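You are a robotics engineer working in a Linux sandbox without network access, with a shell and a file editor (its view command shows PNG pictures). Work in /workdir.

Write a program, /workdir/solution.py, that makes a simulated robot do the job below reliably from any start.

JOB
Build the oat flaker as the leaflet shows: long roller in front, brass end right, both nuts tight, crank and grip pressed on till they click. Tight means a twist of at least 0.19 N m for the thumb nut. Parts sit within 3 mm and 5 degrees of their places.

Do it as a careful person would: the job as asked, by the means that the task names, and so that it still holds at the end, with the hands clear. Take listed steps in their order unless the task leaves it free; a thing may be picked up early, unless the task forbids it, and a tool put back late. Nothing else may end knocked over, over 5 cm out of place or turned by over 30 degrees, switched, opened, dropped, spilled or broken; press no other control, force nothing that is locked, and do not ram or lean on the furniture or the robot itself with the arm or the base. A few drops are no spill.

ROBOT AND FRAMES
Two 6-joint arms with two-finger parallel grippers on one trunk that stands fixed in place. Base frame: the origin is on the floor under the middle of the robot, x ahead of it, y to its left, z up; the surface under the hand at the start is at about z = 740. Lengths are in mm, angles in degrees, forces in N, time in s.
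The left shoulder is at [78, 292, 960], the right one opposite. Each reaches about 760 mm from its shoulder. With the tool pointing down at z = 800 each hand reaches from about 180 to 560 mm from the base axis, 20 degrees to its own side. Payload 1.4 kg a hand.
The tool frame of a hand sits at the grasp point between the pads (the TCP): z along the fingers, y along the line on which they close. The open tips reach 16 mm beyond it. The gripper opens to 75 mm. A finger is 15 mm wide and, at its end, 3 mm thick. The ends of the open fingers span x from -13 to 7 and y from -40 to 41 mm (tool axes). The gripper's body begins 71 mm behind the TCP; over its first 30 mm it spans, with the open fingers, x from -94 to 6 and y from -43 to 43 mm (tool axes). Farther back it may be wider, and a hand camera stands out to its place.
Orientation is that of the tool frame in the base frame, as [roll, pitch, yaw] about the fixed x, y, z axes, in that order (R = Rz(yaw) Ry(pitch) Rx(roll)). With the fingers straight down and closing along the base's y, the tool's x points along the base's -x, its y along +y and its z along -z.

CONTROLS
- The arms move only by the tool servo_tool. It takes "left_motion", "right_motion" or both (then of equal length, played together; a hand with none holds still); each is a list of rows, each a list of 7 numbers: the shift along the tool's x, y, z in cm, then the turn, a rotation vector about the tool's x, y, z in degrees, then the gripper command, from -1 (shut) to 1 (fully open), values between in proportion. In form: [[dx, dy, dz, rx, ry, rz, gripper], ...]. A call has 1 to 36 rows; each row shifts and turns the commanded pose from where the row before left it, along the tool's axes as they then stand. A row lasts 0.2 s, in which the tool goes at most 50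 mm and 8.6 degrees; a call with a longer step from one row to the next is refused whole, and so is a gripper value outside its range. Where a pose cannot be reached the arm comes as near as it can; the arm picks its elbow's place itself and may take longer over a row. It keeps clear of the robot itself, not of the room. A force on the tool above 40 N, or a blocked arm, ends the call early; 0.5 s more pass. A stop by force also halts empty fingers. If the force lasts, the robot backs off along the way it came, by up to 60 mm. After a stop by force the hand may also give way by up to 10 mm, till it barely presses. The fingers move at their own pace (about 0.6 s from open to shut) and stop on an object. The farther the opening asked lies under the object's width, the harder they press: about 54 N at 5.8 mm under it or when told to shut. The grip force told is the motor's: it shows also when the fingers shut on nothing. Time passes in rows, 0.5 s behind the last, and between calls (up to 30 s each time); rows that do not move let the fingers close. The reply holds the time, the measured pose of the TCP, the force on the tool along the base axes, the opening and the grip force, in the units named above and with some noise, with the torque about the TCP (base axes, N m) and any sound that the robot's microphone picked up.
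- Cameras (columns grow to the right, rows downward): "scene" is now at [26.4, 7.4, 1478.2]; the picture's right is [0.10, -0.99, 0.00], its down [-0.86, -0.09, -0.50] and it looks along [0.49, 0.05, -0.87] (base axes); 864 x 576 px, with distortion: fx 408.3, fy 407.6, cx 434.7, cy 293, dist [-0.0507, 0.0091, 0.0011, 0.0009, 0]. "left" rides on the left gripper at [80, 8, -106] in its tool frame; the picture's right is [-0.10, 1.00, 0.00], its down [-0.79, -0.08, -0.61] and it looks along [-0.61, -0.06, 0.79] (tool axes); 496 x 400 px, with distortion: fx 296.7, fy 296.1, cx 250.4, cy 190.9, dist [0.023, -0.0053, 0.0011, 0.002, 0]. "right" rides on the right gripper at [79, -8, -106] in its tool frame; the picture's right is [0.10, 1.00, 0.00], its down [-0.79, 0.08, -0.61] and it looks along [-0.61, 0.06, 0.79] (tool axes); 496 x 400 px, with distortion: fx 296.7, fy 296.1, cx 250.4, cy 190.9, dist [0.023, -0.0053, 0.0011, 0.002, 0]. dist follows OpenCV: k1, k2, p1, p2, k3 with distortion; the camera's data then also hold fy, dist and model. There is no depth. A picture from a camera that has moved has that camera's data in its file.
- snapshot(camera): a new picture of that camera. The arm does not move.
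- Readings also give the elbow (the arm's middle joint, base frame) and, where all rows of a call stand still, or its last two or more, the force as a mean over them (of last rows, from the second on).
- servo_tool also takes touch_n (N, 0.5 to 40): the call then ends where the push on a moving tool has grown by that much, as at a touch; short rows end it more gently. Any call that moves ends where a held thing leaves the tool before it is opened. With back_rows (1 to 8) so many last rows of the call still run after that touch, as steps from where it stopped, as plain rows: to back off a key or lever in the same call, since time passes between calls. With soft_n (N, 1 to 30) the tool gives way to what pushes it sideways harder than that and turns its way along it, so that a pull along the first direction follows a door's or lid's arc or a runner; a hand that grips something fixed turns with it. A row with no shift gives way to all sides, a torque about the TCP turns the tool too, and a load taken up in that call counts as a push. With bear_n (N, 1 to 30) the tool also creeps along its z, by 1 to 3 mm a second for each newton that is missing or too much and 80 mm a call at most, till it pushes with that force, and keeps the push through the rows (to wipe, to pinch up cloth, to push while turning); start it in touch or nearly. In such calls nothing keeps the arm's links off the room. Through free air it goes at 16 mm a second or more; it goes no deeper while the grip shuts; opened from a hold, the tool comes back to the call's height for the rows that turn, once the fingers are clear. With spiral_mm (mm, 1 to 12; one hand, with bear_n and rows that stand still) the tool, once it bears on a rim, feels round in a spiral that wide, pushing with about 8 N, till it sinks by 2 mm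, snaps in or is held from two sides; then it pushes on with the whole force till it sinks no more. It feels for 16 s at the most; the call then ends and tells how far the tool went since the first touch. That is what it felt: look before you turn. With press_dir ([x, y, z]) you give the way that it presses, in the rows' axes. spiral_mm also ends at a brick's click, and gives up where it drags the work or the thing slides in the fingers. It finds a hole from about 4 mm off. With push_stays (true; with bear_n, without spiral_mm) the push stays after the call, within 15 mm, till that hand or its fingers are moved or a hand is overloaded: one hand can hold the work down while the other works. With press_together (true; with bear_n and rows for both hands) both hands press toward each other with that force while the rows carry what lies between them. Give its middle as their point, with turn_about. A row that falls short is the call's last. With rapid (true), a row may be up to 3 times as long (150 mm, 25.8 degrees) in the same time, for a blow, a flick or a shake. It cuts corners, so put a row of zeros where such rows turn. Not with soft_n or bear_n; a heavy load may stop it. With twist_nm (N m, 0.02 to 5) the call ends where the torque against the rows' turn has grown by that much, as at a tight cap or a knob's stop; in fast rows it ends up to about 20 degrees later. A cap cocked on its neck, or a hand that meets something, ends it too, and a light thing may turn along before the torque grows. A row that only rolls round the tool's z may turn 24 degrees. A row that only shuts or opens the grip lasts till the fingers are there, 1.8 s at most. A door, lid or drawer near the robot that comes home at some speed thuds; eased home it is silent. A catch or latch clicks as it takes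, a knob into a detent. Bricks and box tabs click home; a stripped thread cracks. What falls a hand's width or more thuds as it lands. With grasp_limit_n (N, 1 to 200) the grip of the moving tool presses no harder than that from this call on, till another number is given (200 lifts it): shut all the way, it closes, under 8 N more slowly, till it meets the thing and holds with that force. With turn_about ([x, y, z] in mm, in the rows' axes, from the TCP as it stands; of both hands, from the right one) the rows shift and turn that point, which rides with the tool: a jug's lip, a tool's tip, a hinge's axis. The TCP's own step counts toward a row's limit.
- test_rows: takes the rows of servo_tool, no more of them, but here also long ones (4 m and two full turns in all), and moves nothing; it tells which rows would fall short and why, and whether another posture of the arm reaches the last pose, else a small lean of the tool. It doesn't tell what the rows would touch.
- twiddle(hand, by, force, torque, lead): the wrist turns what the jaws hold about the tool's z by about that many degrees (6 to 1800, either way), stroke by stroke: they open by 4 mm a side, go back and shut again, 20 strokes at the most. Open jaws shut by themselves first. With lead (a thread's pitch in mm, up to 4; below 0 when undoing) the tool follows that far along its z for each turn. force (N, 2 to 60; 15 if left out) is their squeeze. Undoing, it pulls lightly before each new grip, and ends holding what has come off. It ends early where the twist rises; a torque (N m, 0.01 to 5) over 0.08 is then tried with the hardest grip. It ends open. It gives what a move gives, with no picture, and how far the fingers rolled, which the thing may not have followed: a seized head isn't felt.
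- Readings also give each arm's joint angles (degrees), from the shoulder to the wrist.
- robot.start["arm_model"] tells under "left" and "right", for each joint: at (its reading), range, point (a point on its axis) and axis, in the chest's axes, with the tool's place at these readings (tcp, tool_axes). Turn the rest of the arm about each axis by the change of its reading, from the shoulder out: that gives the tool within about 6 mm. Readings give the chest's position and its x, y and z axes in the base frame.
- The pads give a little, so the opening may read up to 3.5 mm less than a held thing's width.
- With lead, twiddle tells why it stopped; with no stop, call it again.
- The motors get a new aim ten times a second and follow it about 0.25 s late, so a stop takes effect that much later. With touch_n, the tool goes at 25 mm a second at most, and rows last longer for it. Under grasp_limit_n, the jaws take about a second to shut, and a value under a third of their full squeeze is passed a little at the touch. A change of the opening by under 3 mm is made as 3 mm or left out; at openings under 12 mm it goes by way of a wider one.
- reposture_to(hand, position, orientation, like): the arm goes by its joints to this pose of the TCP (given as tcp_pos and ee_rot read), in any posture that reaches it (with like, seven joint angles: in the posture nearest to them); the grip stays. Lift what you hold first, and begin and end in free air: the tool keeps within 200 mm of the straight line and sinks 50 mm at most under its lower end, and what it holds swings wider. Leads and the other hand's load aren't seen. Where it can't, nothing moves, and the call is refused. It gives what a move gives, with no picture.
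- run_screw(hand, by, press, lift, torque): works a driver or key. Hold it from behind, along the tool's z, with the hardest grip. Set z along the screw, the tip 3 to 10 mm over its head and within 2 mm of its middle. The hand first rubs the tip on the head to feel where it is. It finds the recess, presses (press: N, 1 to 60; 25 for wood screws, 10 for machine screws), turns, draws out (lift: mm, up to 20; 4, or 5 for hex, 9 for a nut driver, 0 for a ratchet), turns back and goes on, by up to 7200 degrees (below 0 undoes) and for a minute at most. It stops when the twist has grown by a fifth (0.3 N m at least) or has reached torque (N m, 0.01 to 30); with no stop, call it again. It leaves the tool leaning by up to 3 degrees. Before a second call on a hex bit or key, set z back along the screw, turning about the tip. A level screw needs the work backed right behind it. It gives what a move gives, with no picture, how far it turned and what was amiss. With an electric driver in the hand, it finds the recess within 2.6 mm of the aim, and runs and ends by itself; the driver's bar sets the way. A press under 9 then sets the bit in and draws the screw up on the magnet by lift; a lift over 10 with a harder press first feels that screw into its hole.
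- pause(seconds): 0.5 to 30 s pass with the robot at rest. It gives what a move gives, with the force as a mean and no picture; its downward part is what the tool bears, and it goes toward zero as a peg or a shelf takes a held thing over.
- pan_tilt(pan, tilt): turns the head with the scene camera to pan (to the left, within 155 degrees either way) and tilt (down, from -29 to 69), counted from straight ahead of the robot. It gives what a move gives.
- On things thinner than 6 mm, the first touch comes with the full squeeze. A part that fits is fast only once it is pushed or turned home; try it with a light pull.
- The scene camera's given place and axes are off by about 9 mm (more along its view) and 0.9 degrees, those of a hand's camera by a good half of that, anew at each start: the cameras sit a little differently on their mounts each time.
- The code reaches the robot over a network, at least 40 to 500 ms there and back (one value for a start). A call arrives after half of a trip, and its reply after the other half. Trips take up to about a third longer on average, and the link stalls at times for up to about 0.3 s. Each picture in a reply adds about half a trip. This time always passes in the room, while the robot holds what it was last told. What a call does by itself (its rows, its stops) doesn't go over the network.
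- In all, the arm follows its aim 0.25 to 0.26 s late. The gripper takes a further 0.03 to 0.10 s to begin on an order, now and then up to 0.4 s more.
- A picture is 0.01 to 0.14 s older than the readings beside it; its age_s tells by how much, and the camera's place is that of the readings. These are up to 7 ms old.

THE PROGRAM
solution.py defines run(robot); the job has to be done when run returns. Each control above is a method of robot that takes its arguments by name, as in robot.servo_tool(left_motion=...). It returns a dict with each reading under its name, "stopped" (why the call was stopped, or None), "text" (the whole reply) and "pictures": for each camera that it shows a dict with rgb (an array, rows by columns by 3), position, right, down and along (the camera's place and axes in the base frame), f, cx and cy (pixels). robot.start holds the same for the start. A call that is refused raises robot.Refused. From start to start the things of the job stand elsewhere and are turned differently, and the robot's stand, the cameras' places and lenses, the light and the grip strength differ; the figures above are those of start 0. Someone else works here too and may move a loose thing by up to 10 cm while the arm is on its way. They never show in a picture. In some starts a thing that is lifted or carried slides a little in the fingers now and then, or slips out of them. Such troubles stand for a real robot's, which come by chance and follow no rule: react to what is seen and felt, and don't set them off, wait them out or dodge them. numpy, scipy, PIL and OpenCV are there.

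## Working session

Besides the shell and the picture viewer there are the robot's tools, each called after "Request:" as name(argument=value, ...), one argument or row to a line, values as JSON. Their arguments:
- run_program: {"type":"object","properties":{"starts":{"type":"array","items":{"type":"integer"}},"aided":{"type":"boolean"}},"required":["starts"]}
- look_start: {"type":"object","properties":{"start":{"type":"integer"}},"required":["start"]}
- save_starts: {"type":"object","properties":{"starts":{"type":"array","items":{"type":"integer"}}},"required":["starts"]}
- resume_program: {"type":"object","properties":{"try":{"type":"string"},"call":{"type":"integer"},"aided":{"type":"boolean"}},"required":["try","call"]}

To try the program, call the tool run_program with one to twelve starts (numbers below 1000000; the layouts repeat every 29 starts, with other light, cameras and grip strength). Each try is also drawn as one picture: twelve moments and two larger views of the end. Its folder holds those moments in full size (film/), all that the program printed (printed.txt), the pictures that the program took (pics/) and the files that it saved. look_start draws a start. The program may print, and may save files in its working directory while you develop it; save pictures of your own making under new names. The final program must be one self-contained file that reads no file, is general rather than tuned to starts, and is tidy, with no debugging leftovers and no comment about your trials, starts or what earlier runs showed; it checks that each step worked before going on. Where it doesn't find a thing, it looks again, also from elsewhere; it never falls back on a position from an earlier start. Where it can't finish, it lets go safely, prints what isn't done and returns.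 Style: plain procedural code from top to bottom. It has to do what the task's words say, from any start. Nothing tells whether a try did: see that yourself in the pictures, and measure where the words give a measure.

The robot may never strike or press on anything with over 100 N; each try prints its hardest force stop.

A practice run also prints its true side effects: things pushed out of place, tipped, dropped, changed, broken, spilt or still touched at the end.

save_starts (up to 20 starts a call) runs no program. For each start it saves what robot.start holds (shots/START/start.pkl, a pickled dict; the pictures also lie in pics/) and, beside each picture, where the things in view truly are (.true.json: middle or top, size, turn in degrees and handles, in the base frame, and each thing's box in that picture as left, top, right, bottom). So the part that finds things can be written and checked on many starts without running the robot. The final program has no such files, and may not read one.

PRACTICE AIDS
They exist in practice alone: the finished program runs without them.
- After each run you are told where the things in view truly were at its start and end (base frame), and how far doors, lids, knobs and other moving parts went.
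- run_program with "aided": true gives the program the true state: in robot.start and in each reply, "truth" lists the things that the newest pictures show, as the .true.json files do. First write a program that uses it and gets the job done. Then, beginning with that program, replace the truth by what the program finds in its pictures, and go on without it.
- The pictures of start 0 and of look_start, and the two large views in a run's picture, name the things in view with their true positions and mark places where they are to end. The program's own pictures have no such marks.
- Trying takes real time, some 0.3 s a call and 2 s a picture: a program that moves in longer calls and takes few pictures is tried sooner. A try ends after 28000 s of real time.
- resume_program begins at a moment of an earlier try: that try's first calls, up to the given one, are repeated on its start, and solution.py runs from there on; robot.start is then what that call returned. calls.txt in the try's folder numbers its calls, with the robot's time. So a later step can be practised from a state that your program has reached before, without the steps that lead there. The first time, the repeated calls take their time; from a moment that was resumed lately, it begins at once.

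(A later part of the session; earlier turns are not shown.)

```bash
cd /workdir; cat src/i_look.py src/k_base.py
```

```text
# ------------------------------------------------------------------ looking

STOCK = dict(base=1, deck=1, box=1, lid=1, leaflet=1, hopper=1, long=1, short=1, rack=1, cheek=2, crank=1, keeper=2, grip=1, nut=2,
             bearing=4)
FIXTURES = ("leaflet", "rack")
LOOKOUTS = [(x, y, TABLE) for x in (330, 560) for y in (-380, -130, 120, 340, 540)]


def begin(robot):
    arms.clear()
    things.clear()
    belief.update(cov=np.zeros((0, 0)), white={}, phantoms=[], reserved=[], clicked=False)
    for hand in HANDS:
        reading, picture = reading_in(robot.start, hand), robot.start["pictures"][hand]
        arms[hand] = dict(error=ARM_USUAL.copy(), block=new_block(ARM_SPREAD), reading=reading, aim=reading, opening=75.0, holds=None,
                          span=0.0, exit=None, trail=np.zeros(6), given=inv(reading) @ camera_place(picture),
                          mount=find_mount(new_view(picture), hand, robot.start[hand + "_grip_width"]))
    note_reply(robot.start)
    add_thing("scene", None)
    for kind, count in STOCK.items():
        for k in range(count):
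            add_thing(kind if count == 1 else "%s %d" % (kind, k + 1), kind)


def look(robot, camera):
    reply = robot.snapshot(camera=camera)
    note_sound(reply)
    view = dict(new_view(reply["pictures"][camera]), rides=camera, mount=EYE, shades=[])
    if camera in HANDS:
        arm = arms[camera]
        note_reading(camera, camera_place(view) @ inv(arm["given"]))
        if arm["mount"] is None and arm["width"] > 70:
            arm["mount"] = find_mount(view, camera, arm["width"])
        view["mount"] = MOUNT[camera] if arm["mount"] is None else arm["mount"]
        view["shades"] = [(shape, inv(view["mount"]) @ T) for shape, T in own_shades(camera, max(arm["width"], arm["span"]))]
    for hand in set(HANDS) - {camera}:
        T = where(hand)
        links = robot_shapes(hand, T, arms[hand]["width"]) + [(UPPER_LINK, chain(hand, joints_for(hand, T))[1], 0)]
        view["shades"] += [(shape, inv(camera_of(view)) @ U) for shape, U, _ in links]
    return view


def nearest_hand(point):
    return "left" if point[1] > 0 else "right"


def look_at(robot, hand, point, far, aside=0):
    """Takes a picture of a place with a hand's camera, from this far and, if it can, this much from the side."""
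    world = surroundings(hand)
    for berth, more, swing, tilt in itertools.product((35, 20), (0, 50, 110, 180), (aside, aside / 2, 0, -25, 25), (0, 18, -15, 35, 50)):
        T = turn(2, heading(point - shoulder(hand)[:3, 3]) + swing) @ turn(1, -tilt) @ DOWN
        T[:3, 3] = point - apply(T @ MOUNT[hand], (0, 0, far + more))
        if slack(hand, T) > 4 and room(robot_shapes(hand, T, 75), world, berth) >= berth:
            travel(robot, hand, T, 75)
            return look(robot, hand)
    raise Mishap("no place to look from")


def middle_of(name):
    return apply(where(name), PARTS[things[name]["kind"]]["mid"])


def loose_things():
    return [name for name, thing in things.items() if thing["found"] and thing["parent"] is None]


def near(point, reach):
    """The known things round a place that are not in a hand."""
    return [name for name, thing in things.items() if thing["found"] and thing["parent"] not in HANDS and name != "leaflet"
            and np.linalg.norm(middle_of(name) - point) < reach + PARTS[thing["kind"]]["radius"] / 2]


def missing():
    return [name for name, thing in things.items() if thing["kind"] and not thing["found"]]


def hunt(robot):
    """Looks from close by, all over the table and on top of the work, for the parts that the head camera does not show."""
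    for aside in (0, 40, -40):
        spots = [(*middle_of(name)[:2], TABLE) for name in missing() if things[name]["fell"]]
        for spot in np.array(spots + [(*middle_of("base")[:2], TABLE)] * bool(spots) + LOOKOUTS):
            if not set(missing()) - set(FIXTURES):
                return
            hand = nearest_hand(spot - (0, aside, 0))
            park(robot, OTHER[hand])
            try:
                view = look_at(robot, hand, spot, 300, aside)
            except Mishap:
                continue
            confirm(view, near(spot, 160))
            for name in missing():
                if name != "leaflet" and not search(view, name, spot, 200, 0.52) and things[name]["fell"]:
                    search(view, name, middle_of("base"), 95, 0.55, 137.9 if things["deck"]["placed"] else 18.7)


def note_bench():
    """Notes the bounds within which there must be table, given that it is about square to the robot and all things lie on it."""
    feet = np.array([P[:2] for shape, T in known_shapes(None) for P in apply(T, shape["points"]) if P[2] < TABLE + 15])
    normals = np.array([turn(2, side + slant)[:2, 0] for side in range(0, 360, 90) for slant in (-6, 0, 6)])
    belief["bench"] = np.c_[normals, -(feet @ normals.T).max(0)]


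def survey(robot):
    """Finds all things with the head camera, and ties both hands' cameras to it by way of the base."""
    note_reply(robot.pan_tilt(pan=5, tilt=60))
    for hand in HANDS:
        park(robot, hand, 75)
    put("scene", None, camera_place(robot.snapshot(camera="scene")["pictures"]["scene"]), spread((9, 9, 12), 1.0))
    view = look(robot, "scene")
    for name in missing():
        search(view, name, least=dict(base=0.35, leaflet=0.2).get(name, 0.47))
    if not things["base"]["found"]:
        hunt(robot)
    for hand in HANDS:
        fits = 0
        for aside, far in ((0, 340), (30, 320), (-25, 380), (15, 420)):
            fits += fits < 2 and tie_in(look_at(robot, hand, apply(where("base"), (0, 0, 30)), far, aside * SIDE[hand]))
        park(robot, hand)
    hunt(robot)
    note_bench()


def refresh(robot):
    """Checks with the head camera that the loose things are still where they were, and finds those that are not."""
    for hand in HANDS:
        park(robot, hand)
    view, gone = look(robot, "scene"), []
    for root in set(loose_things()) - set(FIXTURES):
        name = max(members_of(root), key=lambda name: shown(view, name))
        if shown(view, name) > 0.6 * whole_length(view, PARTS[things[name]["kind"]], inv(camera_of(view)) @ where(name)):
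            if judged(view, name, covers_for(view, name))["merit"] < 0.4:
                gone.append(root)
    for root in sorted(gone):
        if len(members_of(root)) > 1:
            track_loose(view, root, 8)
        else:
            search(view, root, middle_of(root), 135)
    for name in missing():
        if name not in FIXTURES and not search(view, name, middle_of(name), 135):
            search(view, name)
    hunt(robot)


# ------------------------------------------------------------------ sliding the base to where both hands reach over it

ROD_OPENING = 24.0
ROD_LIFT = 7.0
ROD_HOLDS = ((65, 48), (85, 38), (85, 62), (105, 25), (105, 50), (105, 68))
WORK_ROOM = hull_of([box((-100, 110), (-130, 75), (0, 20))], 8.0)


def base_path(site, bend):
    """The poses that the base passes: it comes nearer first and, with a bend, goes sideways late. A small turn is made on the way,
    a large one at the site."""
    start = where("base")
    yaw, swing = heading(start[:3, 0]), wrap(heading(site[:3, 0]) - heading(start[:3, 0]))
    early = swing if abs(swing) < 35 else 0
    steps = np.linspace(0, 1, 1 + int(max(gap(start, site)[0] / 25 + 0.55, abs(early) / 10 + 0.5)))
    path = [shift(*start[:2, 3] + share ** np.array([1 / bend, bend]) * (site - start)[:2, 3], TABLE) @ turn(2, yaw + share * early) for share in steps]
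    return path + [site @ turn(2, angle) for angle in np.linspace(early - swing, 0, 1 + int(abs(swing - early) / 12))[1:]]


def choose_site():
    """The place for the base and the bend of its way there with the least to clear away."""
    def cost(site, bend):
        return abs(site[1, 3] - 50) / 70 + bend / 2 + sum(50 if name in FIXTURES else 1 + PARTS[things[name]["kind"]]["radius"] / 50
                                                          for name in in_the_way(PARTS["base"], base_path(site, bend), 18))

    return min(((shift(405, y, TABLE) @ turn(2, -90), bend) for y in range(-20, 101, 10) for bend in (1, 1.5)), key=lambda way: cost(*way))


def on_rod(grip, base):
    return shift(*apply(base, (45 * grip["side"], 0, grip["height"]))) @ grip["axes"]


def rod_grips(hand, path):
    """Ways for a hand to hold a rod, each with its shapes at the poses of the path that it can follow."""
    world, grips = surroundings(hand, ("base",), PARKED[OTHER[hand]]), []
    worlds = [bounded(world["items"] + [(PARTS["base"], T, 0.0)]) for T in path]
    for side, swing, (height, tilt) in itertools.product(BOTH, range(10, 100, 20), ROD_HOLDS):
        grip = dict(hand=hand, side=side, height=height, opening=ROD_OPENING, shapes=[],
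                    axes=turn(2, -swing * SIDE[hand]) @ turn(1, -tilt) @ DOWN @ shift(1.5, 0, -5))
        grip["way"] = -STANDOFF * grip["axes"][:3, 2]
        for T, there in zip(path, worlds):
            tool = on_rod(grip, T)
            shapes = robot_shapes(hand, tool, ROD_OPENING)
            back = shift(*grip["way"]) @ tool
            if min(slack(hand, tool), slack(hand, back)) < 3 or room(shapes + robot_shapes(hand, back, ROD_OPENING), there, 7) < 7:
                break
            grip["shapes"].append(shapes)
        grips.append(grip)
    return grips


def plan_slide(path):
    """Grips on the rods, and how many poses of the path they can take the base through. One hand alone only draws it a little nearer."""
    lefts, rights = (rod_grips(hand, path) for hand in HANDS)
    pairs = [(left, right) for left in lefts for right in rights if left["side"] != right["side"]]
    best, most = None, 1

    def merit(grips, count):
        return count - sum(grip["height"] for grip in grips) / 250

    for pair in sorted(pairs, key=lambda pair: -merit(pair, min(len(grip["shapes"]) for grip in pair))):
        steps = list(zip(pair[0]["shapes"], pair[1]["shapes"]))
        if best and merit(pair, len(steps)) <= merit(best, most):
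            break
        count = next((k for k, (left, right) in enumerate(steps) if room(left, bounded(right), 20) < 20), len(steps))
        if count > 1 and (not best or merit(pair, count) > merit(best, most)):
            best, most = pair, count
    if best:
        return best, most
    singles = [grip for grip in lefts + rights if len(grip["shapes"]) > 3 and gap(path[0], path[3])[0] > 40]
    if not singles:
        raise Mishap("the rods of the base cannot be reached")
    way = (path[3] - path[0])[:3, 3]
    return [min(singles, key=lambda grip: grip["height"] + (grip["axes"][:3, 2] - grip["side"] * path[0][:3, 0]) @ way)], 4


def haul(robot, grips, path):
    """Draws the base along the path by its rods. The hands take some of its weight, and pull the harder the more it lags."""
    pulls = {grip["hand"]: 2.0 for grip in grips}
    for A, B in zip(path, path[1:]):
        ways = {grip["hand"]: (on_rod(grip, B) - on_rod(grip, A))[:3, 3] for grip in grips}
        ways = {hand: way / max(np.linalg.norm(way), 3) for hand, way in ways.items()}
        for shares in ((0.25, 0.5, 0.75, 1), *[(1, 1, 1)] * 4):
            tools = {grip["hand"]: [on_rod(grip, blend(A, B, share)) for share in shares] for grip in grips}
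            play_joints(robot, {hand: [bearing_on(hand, T, T[:3, 3], ROD_LIFT * Z + pulls[hand] * ways[hand]) for T in tools[hand]] for hand in tools})
            lags = {hand: (tools[hand][-1] - where(hand))[:3, 3] @ ways[hand] for hand in tools}
            log("HAUL", *["%s pull %.1f lag %.1f off %s F %s" % (h, pulls[h], lags[h], (tools[h][-1] - where(h))[:3, 3], arms[h]["force"]) for h in tools])
            pulls = {hand: np.clip(pulls[hand] + 0.25 * lags[hand], 0, 22) for hand in pulls}
            if max(lags.values()) < (3 if B is path[-1] else 10):
                break
        if max(lags.values()) > 25:
            return


def slide_base(robot, grips, path):
    """Takes hold of the rods and slides the base along the path; it is too heavy to carry."""
    hands = [grip["hand"] for grip in grips]
    for hand, grip in zip(hands, grips):
        travel(robot, hand, outside(grip, on_rod(grip, where("base"))), ROD_OPENING)
        arms[hand]["hold"] = grip
        check_place(robot, hand, "base")
        settle(robot, hand, shift(*grip["way"]) @ on_rod(grip, where("base")), tries=1)
        settle(robot, hand, on_rod(grip, where("base")), 3.0, 3.0)
        set_opening(robot, hand, 0)
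        if not 3 < arms[hand]["width"] < 8:
            raise Mishap("the fingers missed a rod")
    try:
        haul(robot, grips, path)
        relax(robot, *hands)
    finally:
        rods = {grip["side"]: apply(where(grip["hand"]), (-1.5, 0, 5)) for grip in grips}
        across = rods[1] - rods[-1] if len(rods) > 1 else 90 * where("base")[:3, 0]
        middle = np.mean([rod - side * across / 2 for side, rod in rods.items()], axis=0)
        lay("base", shift(*middle[:2], TABLE) @ turn(2, heading(across)), 3.0, 3.0)
        for hand, grip in zip(hands, grips):
            arms[hand]["exit"] = outside(grip, where(hand))
    for hand in hands[::-1]:
        set_opening(robot, hand, ROD_OPENING)
        glide(robot, hand, arms[hand]["exit"], 10)
        track_loose(look(robot, hand), "base")
        park(robot, hand)


def place_base(robot):
    """Clears a way and brings the base before the robot, front forward."""
    site, bend = choose_site()
    for _ in range(20):
        if gap(where("base"), site)[0] < 12 and gap(where("base"), site)[1] < 6:
            belief["reserved"] = [(WORK_ROOM, where("base"))]
            things["base"]["placed"] = True
            return
        path = base_path(site, bend)
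        belief["reserved"] = [(PARTS["base"], T) for T in path] + [(WORK_ROOM, site)]
        blockers = set(in_the_way(PARTS["base"], path, 18))
        if not move_aside(robot, sorted(blockers - set(FIXTURES))):
            refresh(robot)
            if blockers.issuperset(in_the_way(PARTS["base"], path, 18)):
                grips, count = plan_slide(path)
                slide_base(robot, grips, path[:count])
    raise Mishap("the base did not get to its place")
```

```bash
cd /workdir; cat src/j_handle.py
```

```text
# ------------------------------------------------------------------ handling parts

IN_HAND = spread((0.4, 0.1, 0.4), (0.15, 0.7, 0.15))
LANE = hull_of([box((-40, 220), 80, (0, 60))], 8.0)


def track_held(view, name):
    return track(view, name, name, IN_HAND, inv(things[name]["local"]))


def is_in_place(robot, hand, name):
    """Looks at a part with a hand's camera. If it is not where it was believed to be, looks for it round there."""
    view, root, point = look(robot, hand), root_of(name), middle_of(name)
    confirm(view, [other for other in near(point, 110) if root_of(other) != root])
    if track_loose(view, root) or shown(view, name) < 70 or things[name]["vouched"] or things[name]["parent"] in HANDS:
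        return True
    if len(members_of(root)) > 1:
        track_loose(look_at(robot, hand, point, 300), root, 8)
    elif not search(view, name, point, 130) and not search(look_at(robot, hand, point, 300), name, point, 150):
        belief["phantoms"].append((things[name]["kind"], where(name)))
        lose(name)
    things[name]["vouched"] = things[name]["found"] and np.linalg.norm(middle_of(name) - point) < 3
    return False


def check_place(robot, hand, name):
    if not is_in_place(robot, hand, name):
        raise Mishap("the %s was not where it had been seen" % name)


def examine(robot, name):
    """Looks at a loose part from close by, along its axis, to tell how it lies and which way round."""
    thing, point = things[name], middle_of(name)
    shape, hand = PARTS[thing["kind"]], nearest_hand(point)
    spin = shape["spin"] or 0
    axis, length = where(name)[:3, spin], shape["high"][spin]
    aside = (heading(axis) - heading(point - shoulder(hand)[:3, 3]) + 90) % 180 - 90
    park(robot, OTHER[hand])
    view = look_at(robot, hand, point, 150 + 1.5 * shape["radius"], np.clip(aside, -60, 60) * (abs(axis[2]) < 0.5))
    confirm(view, [other for other in near(point, 110) if other != name])
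    thing["fell"], level = True, apply(where(name), shape["points"])[:, 2].min() - TABLE
    if not search(view, name, point, 35, level=level * (level > 14)):
        check_place(robot, hand, name)
    T, reverse = inv(camera_of(view)) @ where(name), where(name) @ shift(*2 * shape["mid"]) @ turn(1, 180)
    if thing["kind"] == "bearing":
        find_among(view, name, None, [where(name), reverse], spread(1, 1))
    if thing["kind"] in ("grip", "nut"):
        end = length * (inv(T)[spin, 3] > length / 2)
        bore, rim = (np.median(look_up(view["tone"][None], 0, pixels(view, apply(T, ring(spin, (0, 0), radius, end))))[:, 0])
                     for radius in (1.5, 7.5))
        log("BORE end", end, "contrast", rim - bore, "eye", inv(T)[:3, 3])
        if (rim - bore > 0.35) == (end > 0):
            regauge(name, reverse)
    thing["examined"] = True


def outside(hold, T):
    """The pose on a hold's way out from the tool pose T at which the open hand is well clear."""
    hand, world = hold["hand"], surroundings(hold["hand"])
    poses = [shift(*hold["way"] * share) @ T for share in (1.0, 1.5, 2.0, 2.5)]
    rooms = [room(robot_shapes(hand, U, hold["opening"]), world, 15) if slack(hand, U) > 0 else -1 for U in poses]
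    return poses[np.argmax(np.array(rooms) - 1.5 * np.arange(4) - 99 * (np.minimum.accumulate(rooms) < 2))]


def reach_for(robot, name, hold, grasp):
    """Brings the open fingers round a part; `grasp` is the tool's pose in the part's frame."""
    hand = hold["hand"]
    if not arms[OTHER[hand]]["holds"]:
        park(robot, OTHER[hand])
    travel(robot, hand, outside(hold, where(name) @ grasp), hold["opening"])
    arms[hand]["hold"] = hold
    for share in (0.55, 0.0):
        check_place(robot, hand, name)
        T = where(name) @ grasp
        if slack(hand, T) < -2 or room(robot_shapes(hand, T, hold["opening"]), surroundings(hand), 0, TABLE - 1) < -0.5:
            raise Mishap("the %s has to be taken another way" % name)
        settle(robot, hand, shift(*hold["way"] * share) @ T, 3.0 if share else 1.3, 2.0 if share else 1.0)


def draw_back(robot, hold):
    """Opens a hand where it is and draws it back."""
    hand = hold["hand"]
    arms[hand].update(holds=None, span=0.0, exit=outside(hold, where(hand)))
    set_opening(robot, hand, hold["opening"])
    glide(robot, hand, arms[hand]["exit"], 10)
    note_trail(hand)


def take(robot, name, hold, out, giver=None):
    """Grasps a part and draws it out of its place, or has the other hand give up its hold on it."""
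    hand, shape = hold["hand"], PARTS[things[name]["kind"]]
    arm, (grasp, width, fault) = arms[hand], (grasps_of(shape)[key][hold["g"]] for key in ("pose", "width", "fault"))
    regauge(name, nearest_alike(shape, where(name), hold["pose"]))
    reach_for(robot, name, hold, grasp)
    set_opening(robot, hand, 0)
    things[name]["vouched"] = False
    if arm["width"] < 0.3 or fault < LOOSE and not width - 4.5 < arm["width"] < width + 2.5:
        loosen(name, 8 * ON_TABLE, upright(where(name), shape["centre"]))
        raise Mishap("the fingers missed the %s" % name)
    attach(name, hand)
    if fault < LOOSE:
        loosen(name, spread((0.5, 3, 0.5), (3, 1.0, 3)), inv(things[name]["local"]))
        expect(name, inv(grasp), spread((30, 0.25, 30), (0.6, 45, 0.6)), inv(things[name]["local"]))
    else:
        loosen(name, spread(2, 10), inv(things[name]["local"]))
    arm.update(holds=name, span=width if fault < LOOSE else arm["width"], exit=shift(*out) @ where(hand))
    if giver:
        draw_back(robot, giver)
        park(robot, giver["hand"])
    for _ in range(2):
        if gap(where(hand), arm["exit"])[0] > 6:
            glide(robot, hand, arm["exit"], 8)
            note_trail(hand)
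    track_held(look(robot, hand), name)


def set_down(robot, name, hold):
    """Puts the part that a hand holds on the table."""
    hand, shape = hold["hand"], PARTS[things[name]["kind"]]

    def tool(height):
        return shift(z=height) @ hold["pose"] @ inv(things[name]["local"])

    travel(robot, hand, tool(25))
    view = look(robot, hand)
    track_held(view, name)
    confirm(view, near(hold["pose"][:3, 3], 130))
    settle(robot, hand, tool(7), 3.0, 2.0)
    glide(robot, hand, tool(-5), 3)
    offset = apply(where(name), shape["centre"]) - apply(hold["pose"], shape["centre"])
    lay(name, shift(*offset[:2]) @ hold.get("lands", hold["pose"]), 2.0, 3.0)
    things[name].update(fell=True, examined=things[name]["examined"] or not things[name]["fell"] and things[name]["kind"] != "grip")
    draw_back(robot, hold)
    is_in_place(robot, hand, name)


def way_out(name):
    """How a part is first lifted or drawn out."""
    thing = things[name]
    if thing["parent"]:
        return thing["out"]
    return Z * (45 if thing["kind"] in ("long", "short") else 25)


def hand_over(robot, name, finals):
    """Gets a part into one of the final holds by way of the other hand. Returns that hold, or None if there is no such way."""
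    start = stance(name, where(name), way_out(name))
    holds = meeting(name, start, finals)
    if not holds:
        return None
    first, giver, taker, final = holds
    take(robot, name, first, start["out"])
    for move in (travel, settle):
        move(robot, giver["hand"], giver["pose"] @ inv(things[name]["local"]))
        if not track_held(look(robot, giver["hand"]), name):
            loosen(name, 4 * IN_HAND, inv(things[name]["local"]))
    take(robot, name, taker, 0 * Z, giver)
    return final


def move_aside(robot, names, finals=(), turn_over=False):
    """Puts the first of these parts that can be moved down elsewhere. Returns whether there was one."""
    for name in names:
        start = stance(name, where(name), way_out(name))
        holds = stopover(name, start, finals, turn_over)
        if holds:
            take(robot, name, holds[0], start["out"])
            set_down(robot, name, holds[1])
            return True
    return False


def in_the_way(shape, poses, berth):
    return [name for name in loose_things() if name not in ("base", "leaflet")
            and min(clearance(shape, T, PARTS[things[name]["kind"]], where(name), berth) for T in poses) < berth]


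def clear(robot, shape, T, but):
    """Keeps a room free from now on, and moves all loose parts but one out of it. Returns how many were moved."""
    belief["reserved"].append((shape, T))
    return sum(move_aside(robot, [name]) for name in in_the_way(shape, [T], 1) if name not in (but, *FIXTURES))


def uncover(robot, name):
    """Clears a lane from a part toward the nearer shoulder. Returns whether anything was moved."""
    point = middle_of(name)
    moved = clear(robot, LANE, shift(*point[:2], TABLE) @ turn(2, heading(shoulder(nearest_hand(point))[:3, 3] - point)), name)
    belief["reserved"].pop()
    return moved > 0


def put_away(robot, hand):
    """Puts down what a hand holds, wherever that can be done with the grasp that it has."""
    name, g = arms[hand]["holds"], arms[hand]["hold"]["g"]
    shape = PARTS[things[name]["kind"]]
    poses, crowding = spare_poses(name)
    for k, in ranked(hold_costs(shape, poses, [arms[hand]["hold"]]) + crowding, 60):
        hold = is_free(name, poses[k]) and checked_hold(stance(name, poses[k]), HANDS.index(hand), g)
        if hold:
            return set_down(robot, name, hold)
    raise Mishap("there is no room to put the %s down" % name)


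def recover(robot):
    """Takes both hands out of the work and empties them."""
    for hand in HANDS[::-1]:
        arm = arms[hand]
        if not arm["holds"] and arm["opening"] < 5:
            set_opening(robot, hand, arm["hold"]["opening"])
        goal, arm["exit"] = arm["exit"], None
        if goal is not None and gap(where(hand), goal)[0] > 8:
            glide(robot, hand, goal, 6)
    for hand, arm in arms.items():
        if arm["holds"]:
            park(robot, OTHER[hand])
            put_away(robot, hand)


def spare(kind):
    """The parts of a kind that are still to be placed; one that is partly in its place comes before all others."""
    names = [name for name, thing in things.items() if thing["kind"] == kind and thing["found"] and not thing["placed"]]
    if not names:
        raise Mishap("no %s is to be seen" % kind)
    return [name for name in names if things[name]["parent"]] or names


def fetch(robot, kind, pose, out, **wishes):
    """Takes a part of a kind so that it can be brought to a pose. Returns its name and the hold at that pose."""
    for _ in range(6):
        names = sorted(spare(kind), key=lambda name: np.linalg.norm(middle_of(name) - pose[:3, 3]))
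        unsure = [name for name in names if not things[name]["examined"] and not things[name]["parent"]]
        for name in names:
            if name in unsure and (things[name]["fell"] or kind == "grip"):
                examine(robot, name)
            start, end = stance(name, where(name), way_out(name)), stance(name, pose, out, fine=True, **wishes)
            holds = common_grasp(start, end)
            if holds:
                take(robot, name, holds[0], start["out"])
                return name, holds[1]
        finals, unsure = varied_holds(end), [name for name in unsure if not things[name]["examined"]]
        if move_aside(robot, names, finals):
            continue
        if unsure:
            examine(robot, unsure[0])
            continue
        hold = hand_over(robot, names[0], finals)
        if hold:
            return names[0], hold
        if not (move_aside(robot, names, turn_over=True) or uncover(robot, names[0]) or move_aside(robot, names)):
            break
    raise Mishap("no %s can be held as needed" % kind)


# ------------------------------------------------------------------ fitting parts together

PLAY = dict(long=spread((0.5, 0.05, 0.05), 0.05), crank=spread((0.5, 0.05, 0.05), (2, 0.1, 0.1)))


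def fetch_for(robot, kind, host, seat, gates, out=Z, home=1.2, **wishes):
    """Takes a part for a seat on a host. Returns how it has to be fitted there.

    `out` leads away from the seat. The gates are the heights over it of the rims that the part has to be lined up with.
    Under the height `home` the part is in."""
    name, hold = fetch(robot, kind, where(host) @ seat, where(host)[:3, :3] @ out * (gates[0] + 22), **wishes)
    return dict(name=name, hand=hold["hand"], hold=hold, host=host, local=seat @ hold["like"], out=out, gates=gates, home=home)


def tool_over(fit, height):
    return where(fit["host"]) @ shift(*fit["out"] * height) @ fit["local"] @ inv(things[fit["name"]]["local"])


def offset_of(fit):
    return apply(inv(where(fit["host"])), where(fit["name"])[:3, 3]) - fit["local"][:3, 3]


def height_of(fit):
    return offset_of(fit) @ fit["out"]


def is_astray(fit):
    """Whether a part has gone beside its way."""
    return np.linalg.norm(np.cross(offset_of(fit), fit["out"])) > 5


def inward(fit):
    return -where(fit["host"])[:3, :3] @ fit["out"]


def inspect(robot, fit):
    """Looks at a held part and at the work, with the head camera too if the hand's does not show both."""
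    held = work = False
    for camera in (fit["hand"], "scene"):
        if not (held and work):
            view = look(robot, camera)
            held |= track_held(view, fit["name"])
            work |= track_loose(view, "base")
            if fit["host"] in PLAY:
                track(view, fit["host"], fit["host"], PLAY[fit["host"]], EYE)
    return held and work


def lead(robot, fit, heights, push=0.0, aside=0.0, rock=0.0, swivel=0.0):
    """Aims the part at these heights over its seat, one a row, with a push behind it.

    So that it finds its fit, it is meanwhile stirred with a fading force, and rocked and swivelled by some degrees."""
    hand, way = fit["hand"], inward(fit)
    axes = frame(where(fit["name"])[:3, 3], np.cross(way, X if abs(way[0]) < 0.7 else Y), way)
    phases, rows = dice.uniform(0, 2 * np.pi, 7), []
    for k, height in enumerate(heights):
        wave = np.sin(2 * np.pi * k / np.array([6.1, 4.6, 8.3, 6.9, 9.7, 5.3, 4.0]) + phases) * (k < len(heights) - 1)
        start = min(1, (k + 1) / 3)
        stir = start * (1 - 0.5 * k / len(heights)) * wave[:5] * (aside, aside, rock, rock, swivel)
        T = axes @ twist(spread(0, stir[2:])) @ inv(axes) @ tool_over(fit, height)
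        force = axes[:3, :3] @ (*stir[:2], start * push)
        rows.append(bearing_on(hand, T, axes[:3, 3], force) + 1.3 * FRICTION * np.r_[wave[[5, 6, 6]], 0, 0, 0])
    play_joints(robot, {hand: rows})


def line_up(robot, fit, height):
    """Holds the part still, by sight, straight before its seat."""
    hand = fit["hand"]
    for _ in range(4):
        settle(robot, hand, tool_over(fit, height), tries=1)
        inspect(robot, fit)
        off = untwist(inv(where(fit["name"])) @ where(fit["host"]) @ shift(*fit["out"] * height_of(fit)) @ fit["local"])
        if np.linalg.norm(off[:3]) < 1.1 and np.degrees(np.linalg.norm(off[3:])) < 0.8:
            return


def slide_on(robot, fit):
    """Leads a part on toward its seat, stirring it where it catches. Returns whether it came so far that it can be let go."""
    stalls = 0
    while stalls < 3 and height_of(fit) > fit["home"] and not is_astray(fit):
        before = height_of(fit)
        if not stalls:
            goal = max(-2, before - 24, *[gate - 5 for gate in fit["gates"] if gate < before + 2])
            pace = np.clip((before - goal) / 9, 1, 3)
            lead(robot, fit, np.r_[np.arange(before - pace, goal, -pace), goal, goal, goal])
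            stalls = int(before - height_of(fit) < max(1.5, min(before - goal - 3, 12)))
            continue
        if min(abs(before - gate) for gate in fit["gates"]) < 2.5:
            lead(robot, fit, [before - 1] * 20, 3.5, 1.2 + 0.6 * stalls, 0, 2)
        else:
            lead(robot, fit, [before - 1] * 16, 2 + 1.5 * stalls, 1.8, 1.2 * stalls, 1)
        stalls = 0 if before - height_of(fit) > 2.2 else stalls + 1
    relax(robot, fit["hand"])
    if stalls:
        inspect(robot, fit)
    return height_of(fit) < max(fit["home"] + 1.3, fit["gates"][-1] - 6) and not is_astray(fit)


def slide_in(robot, fit):
    """Leads a part past its gates to its seat. If it sticks or goes astray, draws it back and tries anew."""
    hand, gate = fit["hand"], fit["gates"][0]
    for _ in range(8):
        if height_of(fit) > gate - 2.5:
            line_up(robot, fit, gate + 4)
        if slide_on(robot, fit):
            return
        if is_astray(fit):
            glide(robot, hand, shift(*inward(fit) * (height_of(fit) - gate - 9)) @ where(hand), 6)
        else:
            lead(robot, fit, height_of(fit) + np.array([2, 4, 6, 8, 8]))
    raise Mishap("the %s would not go in" % fit["name"])


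def insert(robot, fit):
    """Carries a held part to its seat and sets it in. One that slips out close by is taken to have dropped in."""
    name, hand, gate = fit["name"], fit["hand"], fit["gates"][0]
    travel(robot, hand, tool_over(fit, gate + 22))
    if not inspect(robot, fit):
        loosen(name, 8 * IN_HAND, inv(things[name]["local"]))
        if not track_held(look(robot, hand), name):
            raise Mishap("the %s has shifted in the fingers" % name)
    try:
        settle(robot, hand, tool_over(fit, gate + 8), tries=1)
        slide_in(robot, fit)
    except Mishap:
        if things[name]["found"]:
            raise
        things[name]["found"] = True


def let_go(robot, fit):
    """Leaves a part on its host."""
    things[fit["name"]]["out"] = inward(fit) * (height_of(fit) - fit["gates"][0] - 22)
    attach(fit["name"], fit["host"])
    draw_back(robot, fit["hold"])


def find_among(view, name, host, poses, sd):
    """Believes a part to have that one of several poses on a host which fits the picture best; the first is favoured.
    Returns whether it is seen there."""
    cov, covers, fits = belief["cov"], covers_for(view, name), []
    for k, local in enumerate(poses):
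        belief["cov"] = cov.copy()
        put(name, host, local, sd)
        fit = judged(view, name, covers)
        fits.append((fit["trust"] + 0.02 * (k == 0), fit, local, belief["cov"]))
    _, fit, things[name]["local"], belief["cov"] = max(fits, key=lambda found: found[0])
    if fit["trust"] > 0.45:
        take_fit(fit, fit["slope"])
    return fit["trust"] > 0.45


def views_of(robot, hand, name):
    """Pictures of a part on the work: from where a hand is and then, as long as more are asked for, from round about."""
    point = middle_of(name)
    for eye, aside in ((hand, None), (hand, 0), (OTHER[hand], 0), (hand, 45 * SIDE[hand])):
        if aside is not None:
            park(robot, OTHER[eye])
        view = look(robot, eye) if aside is None else look_at(robot, eye, point, 250, aside)
        things[name]["found"] = False
        track_loose(view, "base")
        things[name]["found"] = True
        yield view


def check_seated(robot, hand, name, seat, out):
    """Makes sure by sight that a part that was let go sits in its seat."""
    host, left, doubts = things[name]["parent"], things[name]["local"], 0
    seat = nearest_alike(PARTS[things[name]["kind"]], seat, left)
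    for view in views_of(robot, hand, name):
        if find_among(view, name, host, [shift(*out * height) @ seat for height in (0, 3, 6, 12)] + [left], spread(0.6, 0.7)):
            distance, angle = gap(things[name]["local"], seat)
            if distance < 2.4 and angle < 4:
                expect(name, seat, spread(0.5, 0.5))
                things[name]["placed"] = True
                return
            doubts += 1
            if doubts > 1:
                raise Mishap("the %s does not sit in its place" % name)
    if not doubts:
        lose(name)
    raise Mishap("the %s is not to be seen in its place" % name)
```

```bash
cd /workdir; cat src/l_job.py; cat dev/wrap.py
```

```text
# ------------------------------------------------------------------ the steps of the leaflet

NUT_OPENING = 36.0
NUT_TORQUE = 0.33
NUT_CLUTCH = 15.0
GRIP_SEAT = shift(10.2, 0, -62.7)
CRANK_ROOM = hull_of([box((88, 290), (-70, 35), (0, 60))], 8.0)
FINGERTIPS = np.array([(x, y, 16.0) for x in (-5, 6.3) for y in (-3, 3)])


def mount(robot, kind, host, seat, gates):
    """Fetches a part and sets it down into its seat on the host."""
    fit = fetch_for(robot, kind, host, seat, gates)
    insert(robot, fit)
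    let_go(robot, fit)
    check_seated(robot, fit["hand"], fit["name"], seat, Z)


def mount_bearing(robot, side, back):
    cheek = min((name for name in things if things[name]["kind"] == "cheek"), key=lambda name: -side * things[name]["local"][0, 3])
    mount(robot, "bearing", cheek, shift(0, 18.6 * back * np.sign(things[cheek]["local"][1, 1]), 75.4), [30])


def nut_stroke(name, seat):
    """The hand that can turn a nut farthest in one go, and the tool's poses on the base for that stroke."""
    strokes = []
    for hand, tilt in itertools.product(HANDS, (0, 8, 15)):
        world = surroundings(hand, (name,), PARKED[OTHER[hand]])
        grasps = sorted((seat @ shift(z=11) @ turn(2, angle) @ DOWN @ turn(1, -tilt) @ shift(0.5, 0, -11) for angle in range(0, 360, 6)),
                        key=lambda grasp: joints_for(hand, where("base") @ grasp)[5])

        def is_good(grasp):
            T = where("base") @ grasp
            return min(slack(hand, T), slack(hand, shift(z=22) @ T) + 2) > 4 and room(robot_shapes(hand, T, NUT_OPENING), world, 2) >= 2

        runs = [list(run) for good, run in itertools.groupby(grasps, is_good) if good]
        strokes += [(len(run) - tilt / 4, hand, run) for run in runs if len(run) > 4]
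    if not strokes:
        raise Mishap("there is no room to turn the %s" % name)
    return max(strokes, key=lambda stroke: stroke[0])[1:]


def twist_felt(hand):
    return arms[hand]["torque"] @ Z


def tighten(robot, hand, end):
    """Twists a firmly held nut ever harder, going no farther than the tool pose `end`. Returns whether it bore the twist that is wanted."""
    felt = []
    for torque in range(650, 1400, 60):
        T = where(hand)
        play_joints(robot, {hand: [bearing_on(hand, T, T[:3, 3], 0 * Z, -torque * Z)] * 5})
        felt = felt[-2:] + [twist_felt(hand)]
        log("TIGHTEN", torque, "%.2f" % twist_felt(hand), tw(inv(T) @ where(hand)), arms[hand]["force"], arms[hand]["width"])
        if len(felt) == 3 and not NUT_TORQUE / 2 < np.mean(felt) < NUT_TORQUE or gap(where(hand), end)[1] < 10:
            break
    relax(robot, hand)
    return sum(felt) / 3 >= NUT_TORQUE


def run_down(robot, name, seat):
    """Screws a nut down, stroke by stroke, in a light grip that slips when the nut is home, and then tightens it.
    Returns the hand."""
    hand, grasps = nut_stroke(name, seat)
    hold, home = dict(hand=hand, opening=NUT_OPENING, way=22 * Z), False
    log("STROKE", hand, len(grasps) * 6)
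    reach_for(robot, name, hold, inv(things[name]["local"]) @ grasps[0])
    for _ in range(10 + 900 // len(grasps)):
        poses = [where("base") @ grasp for grasp in grasps]
        set_opening(robot, hand, 0, 200 if home else NUT_CLUTCH)
        if not 20 < arms[hand]["width"] < 27:
            raise Mishap("the fingers missed the %s" % name)
        if not home:
            play_joints(robot, {hand: [bearing_on(hand, T, T[:3, 3], -1.5 * Z) for T in poses]})
        elif tighten(robot, hand, poses[-1]):
            draw_back(robot, hold)
            return hand
        felt = twist_felt(hand)
        log("TURNED", "%.2f" % felt, tw(inv(poses[-1]) @ where(hand)), arms[hand]["force"], arms[hand]["width"])
        set_opening(robot, hand, NUT_OPENING)
        reached = np.argmin([gap(T, where(hand))[1] for T in poses])
        play_joints(robot, {hand: [joint_aim(hand, T) for T in poses[reached::-1]]})
        view = look(robot, hand)
        track_loose(view, "base")
        track(view, name, name, spread((0.1, 0.1, 0.7), 0.1), EYE)
        home = not home and (felt > 0.15 or things[name]["local"][2, 3] < seat[2, 3] - 0.3)
        log("NUT", tw(inv(seat) @ things[name]["local"]))
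        settle(robot, hand, where("base") @ grasps[0], 1.5, 1.5)
    raise Mishap("the %s would not go tight" % name)


def screw_nut(robot, side):
    """Sets a nut on its rod and turns it down till it is tight."""
    seat = shift(45 * side, 0, 137.9)
    if not things[spare("nut")[0]]["parent"]:
        fit = fetch_for(robot, "nut", "base", seat, [10.1], home=6.5)
        insert(robot, fit)
        let_go(robot, fit)
    name = spare("nut")[0]
    for view in views_of(robot, nearest_hand(middle_of(name)), name):
        if find_among(view, name, "base", [shift(z=height) @ seat for height in (5, 2, 8)], spread((0.7, 0.7, 1.5), 1.5)):
            return check_seated(robot, run_down(robot, name, seat), name, seat, Z)
    lose(name)
    raise Mishap("the %s is not on its rod" % name)


def find_swing(robot):
    """Looks how far the crank has swung about its shaft. Returns the picture."""
    hub = shift(*things["crank"]["local"][:3, 3] * X)
    for far, aside in ((240, 35), (280, 10), (240, 60)):
        view = look_at(robot, "right", apply(where("base"), (105, -5, 75)), far, aside)
        track_loose(view, "base")
        if find_among(view, "crank", "long", [hub @ turn(0, angle) for angle in (0, 15, 30, 45, 60, 75, 90, 105, -15, -30)],
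                      spread((2, 0.4, 0.4), (6, 1.5, 1.5))):
            log("SWING", tw(inv(where("base")) @ where("crank")), "on long", tw(things["crank"]["local"]))
            return view
    if not things["crank"]["placed"]:
        lose("crank")
    raise Mishap("the crank is not to be seen on its shaft")


def press_pose(hand, name, point, way):
    """The pose in which shut fingertips lie on a point of a part, to push it along a way with the least strain on the wrist."""
    poses = np.array([frame(point, np.cross(Y + Z, way), way) @ turn(1, dip) @ turn(0, swing) @ turn(2, roll)
                      for dip in range(-40, 41, 8) for swing in range(-40, 41, 8) for roll in range(0, 360, 20)])
    for T in poses:
        ahead = FINGERTIPS @ (way @ T[:3, :3])
        T[:3, 3] -= T[:3, :3] @ FINGERTIPS[ahead > ahead.max() - 0.5].mean(0)
    strain = [np.linalg.norm(lead_for(hand, T, point, way)[3:]) for T in poses]
    cost = pose_cost(hand, poses, 0, (-30 * way, 8 * way)) + 4 * np.array(strain) + 4 * (1 - poses[:, :3, 2] @ way)
    worlds = [surroundings(hand, skip, PARKED[OTHER[hand]]) for skip in ((), (name, things[name]["parent"]))]
    for k, in ranked(cost, 500):
        if all(room(robot_shapes(hand, shift(*way * ahead) @ poses[k], 0), worlds[int(ahead > 0)], 4) >= 4 for ahead in (-30, -12, 1)):
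            return poses[k]
    raise Mishap("there is no room to press on the %s" % name)


def touch(robot, hand, name, point, way):
    """Lays shut fingertips on a point of a part. Returns the tool's pose and that point, as they are then known."""
    grasp, point = inv(where(name)) @ press_pose(hand, name, point, way), apply(inv(where(name)), point)
    travel(robot, hand, shift(*-30 * way) @ where(name) @ grasp, 0)
    arms[hand]["hold"] = dict(opening=0)
    for before in (14, 7):
        track_loose(look(robot, hand), "base")
        settle(robot, hand, shift(*-before * way) @ where(name) @ grasp)
    glide(robot, hand, shift(*way) @ where(name) @ grasp, 2)
    return where(name) @ grasp, apply(where(name), point)


def press_home(robot, name, end):
    """Holds the work down with the left hand and presses on the end of a part with the right, ever harder, till it clicks."""
    down, along = where("base")[:3, :3] @ (0.34, 0, -0.94), -where("base")[:3, 0]
    rest, spot = touch(robot, "left", "deck", apply(where("base"), (-25, -38, 137.9)), down)
    T, point = touch(robot, "right", name, apply(where(name), end * X), along)
    play_joints(robot, {"left": [bearing_on("left", rest, spot, force * down) for force in range(3, 25, 3)]})
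    log("BRACED", arms["left"]["force"], tw(inv(rest) @ where("left")), "tool", inv(where("base"))[:3, :3] @ T[:3, 2] * 10)
    for force in range(4, 42, 3):
        if belief["clicked"] or -arms["right"]["force"] @ along > 34 or (where("right") - T)[:3, 3] @ along > 14:
            break
        play_joints(robot, {"right": [bearing_on("right", T, point, (force - less) * along) for less in (2, 1, 0, 0)]})
        log("PRESS", force, inv(where("base"))[:3, :3] @ (where("right") - T)[:3, 3], tw(inv(T) @ where("right"))[3:],
            inv(where("base"))[:3, :3] @ arms["right"]["force"], "left", arms["left"]["force"], belief["clicked"])
    for hand in HANDS[::-1]:
        relax(robot, hand)
        glide(robot, hand, arms[hand]["exit"], 6)
    loosen("long", spread((1, 0.1, 0.1), 0.1))
    track_loose(look(robot, "right"), "base", 2)
    park(robot, "left")


def click_on(robot, name, end):
    """Sees to it that a part that is on its pin has clicked home."""
    for _ in range(3):
        view = find_swing(robot)
        if name == "grip" and not find_among(view, name, "crank", [shift(out) @ GRIP_SEAT for out in (2, 0, 5, 10)], spread((2, 0.4, 0.4), 1.5)):
            lose(name)
            raise Mishap("the grip is not to be seen on its pin")
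        if belief["clicked"]:
            return
        press_home(robot, name, end)
    raise Mishap("the %s did not click" % name)


def slip_on(robot, name, host, seat, gate, **wishes):
    """Fetches a part and slips it onto its pin as far as it goes lightly."""
    fit = fetch_for(robot, name, host, seat, [gate], X, 3.0, **wishes)
    belief["clicked"] = False
    insert(robot, fit)
    let_go(robot, fit)


def mount_crank(robot):
    if not things["crank"]["parent"]:
        clear(robot, CRANK_ROOM, where("base"), "crank")
        regauge("long", nearest_alike(PARTS["long"], where("long"), where("base")))
        loosen("long", spread((1.2, 0.1, 0.1), 0.1))
        slip_on(robot, "crank", "long", shift(86), 12, likes=np.array([turn(0, angle) for angle in range(0, 91, 15)]))
    click_on(robot, "crank", 15.4)
    things["crank"]["placed"] = True


def mount_grip(robot):
    if not things["grip"]["parent"]:
        slip_on(robot, "grip", "crank", GRIP_SEAT, 17.6)
    click_on(robot, "grip", 47)
    check_seated(robot, "right", "grip", GRIP_SEAT, X)


def start_box(robot, seat, short):
    """Sets the box between the cheeks as far as a hand that holds its front wall can go under the deck."""
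    seat = shift(y=-short) @ seat
    fit = fetch_for(robot, "box", "base", shift(z=3) @ seat, [106 - short, 7], -Y)
    insert(robot, fit)
    fit["local"] = shift(y=1.0, z=-1) @ seat
    glide(robot, fit["hand"], tool_over(fit, 0), 1.5)
    let_go(robot, fit)
    put("box", "base", seat, spread((0.7, 2, 0.3), (0.3, 0.3, 1)))
    track_loose(look(robot, fit["hand"]), "base")


def slide_box(robot):
    """Starts the box from the front and pushes it to the stop bar with a fingertip on its knob."""
    seat = shift(0, 0.9, 18.7)
    if not things["box"]["parent"]:
        start_box(robot, seat, 59.5)
    hand, way, short = nearest_hand(middle_of("base")), where("base")[:3, 1], seat[1, 3] - things["box"]["local"][1, 3]

    def tool(left):
        tip = frame(apply(where("base") @ seat, (0, -70.5 - left, 26)), np.cross(Z, way), way)
        return tip @ turn(1, 50 + 0.3 * left) @ turn(2, 90 * SIDE[hand]) @ shift(-0.6, 0, -16)

    park(robot, OTHER[hand])
    travel(robot, hand, tool(short + 18), 0)
    arms[hand]["hold"] = dict(opening=0)
    track_loose(look(robot, hand), "base")
    settle(robot, hand, tool(short + 8))
    rows = [joint_aim(hand, tool(left)) for left in np.arange(short + 5, -2, -3)]
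    push = lead_for(hand, tool(0), tool(0)[:3, 3], 2.5 * way)
    play_joints(robot, {hand: rows + [rows[-1] + share * push for share in (0.3, 0.6, 1, 1, 0.5, 0)]})
    put("box", "base", shift(y=min(0, (where(hand) - tool(0))[:3, 3] @ way)) @ seat, spread(1, 0.5))
    glide(robot, hand, tool(25), 6)
    glide(robot, hand, shift(z=50) @ tool(70), 12)
    arms[hand]["exit"] = None
    check_seated(robot, hand, "box", seat, -Y)


STEPS = ([("base", place_base)]
         + [("cheek", mount, "cheek", "base", shift(45 * side, 0, 13.2), [136, 5.5]) for side in BOTH]
         + [("bearing", mount_bearing, side, back) for back in (1, -1) for side in BOTH]
         + [("short roller", mount, "short", "base", shift(0, 18.6, 100.2), [36, 22]),
            ("long roller", mount, "long", "base", shift(0, -18.6, 100.2), [36, 22])]
         + [("keeper", mount, "keeper", "base", shift(45 * side, 0, 105.2), [31, 13.3]) for side in BOTH]
         + [("deck", mount, "deck", "base", shift(0, 0, 130.2), [20.6])]
         + [("nut", screw_nut, side) for side in BOTH]
         + [("crank", mount_crank), ("grip", mount_grip),
            ("hopper", mount, "hopper", "deck", shift(z=1.2), [6.5]),
            ("lid", mount, "lid", "hopper", shift(z=80.5), [7.5]), ("box", slide_box)])


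def attempt(robot, label, step, *details):
    """Does a step, starting it anew after a mishap. Returns whether it got done."""
    for _ in range(10):
        try:
            recover(robot)
            step(robot, *details)
            return True
        except (Mishap, robot.Refused) as trouble:
            print("%s: %s" % (label, trouble))
    return False


def withdraw(robot):
    for hand in HANDS:
        park(robot, hand, 75)


def do_step(robot, step, *details):
    refresh(robot)
    step(robot, *details)


def run(robot):
    begin(robot)
    left = list(STEPS)
    if attempt(robot, "finding the parts", survey):
        while left and attempt(robot, left[0][0], do_step, *left[0][1:]):
            left.pop(0)
    attempt(robot, "drawing back", withdraw)
    print("not done: " + ", ".join(step[0] for step in left) if left else "done")


# ================= dev wrapper (not part of the final program)
import pickle, time, traceback, base64, zlib, os
np.set_printoptions(precision=1, suppress=True, linewidth=250)
DEV = dict(depth=0, calls=0, view=None, t=0.0, f=None, truth=None)
def log(*a):
    if DEV["f"] is None: DEV["f"] = open("log.txt", "w")
    print("%4d %5.0f %s%s" % (DEV["calls"], DEV["t"], " " * DEV["depth"], " ".join(map(str, a))), file=DEV["f"], flush=True)
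def tw(T):
    d = untwist(T); return np.r_[d[:3], np.degrees(d[3:])]
def flush_view():
    v = DEV["view"]
    if v is None: return
    DEV["view"] = None
    try:
        back = inv(camera_of(v))
        rec = dict(call=v["call"], snap=DEV["snaps"], rides=v["rides"], mount=v["mount"], cam=camera_of(v), truth=v["truth"], lens={k: v[k] for k in ("f", "fy", "cx", "cy", "dist")},
                   things={n: (t["kind"], back @ where(n), t["parent"]) for n, t in things.items() if t["found"]},
                   width={h: arms[h]["width"] for h in HANDS}, tool={h: where(h) for h in HANDS}, reading={h: arms[h]["reading"] for h in HANDS})
        with open("looks.pkl", "ab") as f: pickle.dump(rec, f)
    except Exception: traceback.print_exc()
class Spy:
    def __init__(s, r): s.r = r; s.start = r.start; s.Refused = r.Refused
    def __getattr__(s, k):
        f = getattr(s.r, k)
        def g(**kw):
            flush_view()
            out = f(**kw); DEV["calls"] += 1; DEV["snaps"] = DEV.get("snaps", 0) + (k == "snapshot"); DEV["t"] = out.get("time_s", DEV["t"]); DEV["truth"] = out.get("truth")
            if k not in ("snapshot", "servo_tool") or out.get("stopped") or "out of reach" in out["text"] or out.get("heard"):
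                log("CALL", k, {a: b for a, b in kw.items() if "motion" not in a}, "|", " ".join(l for l in out["text"].split("\n") if not l.startswith(("left_", "right_", "chest", "head", "time_s")))[:700])
            if k != "snapshot":
                with open("calls.pkl", "ab") as f2: pickle.dump((DEV["calls"], k, kw, {a: b for a, b in out.items() if a not in ("pictures", "truth")}, {h: arms[h]["aim"] for h in arms}), f2)
            return out
        return g
def short(a):
    if isinstance(a, Spy): return ""
    if isinstance(a, dict) and "rgb" in a: return ""
    if isinstance(a, dict) and "side" in a: return "[%s side%d h%d]" % (a["hand"], a["side"], a["height"])
    if isinstance(a, dict) and "opening" in a: return "[%s g%d open%.0f cost%.1f way%s]" % (a["hand"], a.get("g", -1), a["opening"], a.get("cost", 0), np.round(a["way"]))
    if isinstance(a, dict) and "host" in a: return "<%s>" % a["name"]
    if isinstance(a, dict) and "merit" in a: return "q%.2f c%.2f m%.2f" % (a["quality"], a.get("colour", 0), a["merit"])
    if isinstance(a, dict): return str({k: round(float(v), 2) for k, v in a.items()}) if all(np.isscalar(v) and not isinstance(v, str) for v in a.values()) else "{..}"
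    if isinstance(a, np.ndarray) and a.ndim == 1 and a.size > 3: return "%.0f..%.0f" % (a[0], a[-1])
    if isinstance(a, list) and len(a) > 6 and np.isscalar(a[0]): return "%.0f*%d" % (a[0], len(a))
    if isinstance(a, np.ndarray): return str(np.round(a[:3, 3])) if a.shape == (4, 4) else str(np.round(a)) if a.size < 4 else ""
    if isinstance(a, (list, tuple, set)): return "(" + ",".join(short(x) for x in list(a)[:4]) + ")"
    return "%.1f" % a if isinstance(a, float) else str(a)
def fit_state(fit):
    T = inv(where(fit["host"]) @ fit["local"]) @ where(fit["name"]); R = fit["local"][:3, :3]; d = tw(T); a = arms[fit["hand"]]
    return "off %s rot %s F %s" % (R @ d[:3], R @ d[3:], np.round(a["force"]))
def trace(name, enter=True):
    f = globals().get(name)
    if f is None: return
    def g(*a, **kw):
        t0 = time.process_time(); args = " ".join(filter(None, map(short, a)))
        if enter: log(name, args); DEV["depth"] += 1
        try: out = f(*a, **kw)
        finally: DEV["depth"] -= enter
        dt = time.process_time() - t0
        fit = [x for x in a if isinstance(x, dict) and "host" in x and things[x["name"]]["parent"] in HANDS]
        if not enter or out is not None or fit: log(name, args if not enter else "", "->", short(out) if out is not None else "", fit_state(fit[0]) if fit else "", "(%.0fs)" % dt if dt > 2 else "")
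        return out
    globals()[name] = g
for _n in "survey refresh hunt take set_down move_aside fetch insert let_go check_seated".split() + EXTRA_TRACE: trace(_n)
for _n in "search travel push inspect common_grasp stopover set_opening".split() + EXTRA_LEAF: trace(_n, False)
_look, _track, _confirm = look, track, confirm
def look(robot, camera):
    v = _look(robot, camera); v["call"] = DEV["calls"]; v["truth"] = DEV["truth"]; DEV["view"] = v; return v
def track(view, name, mover, *a, **kw):
    b = inv(camera_of(view)) @ where(name); out = _track(view, name, mover, *a, **kw)
    log("track", name, out, " ".join(DEV.get("j", [])[-2:]), "moved", tw(inv(b) @ inv(camera_of(view)) @ where(name))); return out
_judged = judged
def judged(*a, **kw):
    f = _judged(*a, **kw); DEV["j"] = DEV.get("j", [])[-1:] + ["m%.2f/q%.2f/L%d/s%.0f" % (f["merit"], f["quality"], f["length"], f.get("strain", 0))]; return f
def confirm(view, names, *a, **kw):
    out = _confirm(view, names, *a, **kw)
    if out: log("confirm", " ".join("%s:%.2f" % (n.replace(" ", ""), m) for n, m in out.items()))
    return out
def after_tight(robot, hand): pass
def save_state(tag):
    pickle.dump(dict(arms=arms, things=things, belief=belief, calls=DEV["calls"]), open("state_%s.pkl" % tag, "wb"))
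def load_state(robot):
    s = pickle.loads(zlib.decompress(base64.b85decode(STATE)))
    arms.update(s["arms"]); things.update(s["things"]); belief.update(s["belief"]); DEV["calls"] = s["calls"]; belief.setdefault("clicked", False)
    for a in arms.values(): a.setdefault("exit", None); a.setdefault("trail", np.zeros(6))
    for t in things.values(): t.setdefault("vouched", False)
_run, _begin, _survey = run, begin, survey
def _marked(k, step):
    def g(robot, *a):
        if not FIRST <= k <= LAST: return
        log("==== STEP", k, STEPS[k][0]); t0 = time.time()
        try: step(robot, *a)
        except Exception as e:
            if not isinstance(e, (Mishap, robot.Refused)): log(traceback.format_exc()); print(traceback.format_exc()[-300:])
            log("MISHAP", e); DEV["mis", k] = DEV.get(("mis", k), 0) + 1
            if DEV["mis", k] > (int(MOST) if "did not click" not in str(e) else 0):
                if k < 9: raise RuntimeError("too many mishaps: %s" % e)
                log("==== SKIPPED", k); print("skipped", k)
                if k == 14 and things["crank"]["parent"]: things["crank"]["placed"] = True
                return
            raise Mishap(str(e))
        log("==== DONE", k, "%.0fs" % (time.time() - t0)); save_state("%02d" % (k + 1)); DEV["done"] = k
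    return g
def run(robot):
    global begin, survey, STEPS
    robot = Spy(robot); t0 = time.time()
    if STATE: begin, survey = load_state, lambda robot: None
    else:
        def survey(robot): _survey(robot); save_state("00")
    ALL = [(s[0], _marked(k, s[1]), *s[2:]) for k, s in enumerate(STEPS)]
    names = STEPS
    class Part(list):
        def __iter__(s): return iter(ALL[FIRST:LAST + 1])
    STEPS = Part(names)
    try: (AFTER or _run)(robot)
    except Exception:
        log(traceback.format_exc()); print(traceback.format_exc()[-500:])
    flush_view(); save_state("end")
    print("last step done", DEV.get("done"), "calls", DEV["calls"], "real %.0f cpu %.0f sim %.0f" % (time.time() - t0, time.process_time(), DEV["t"]))
```

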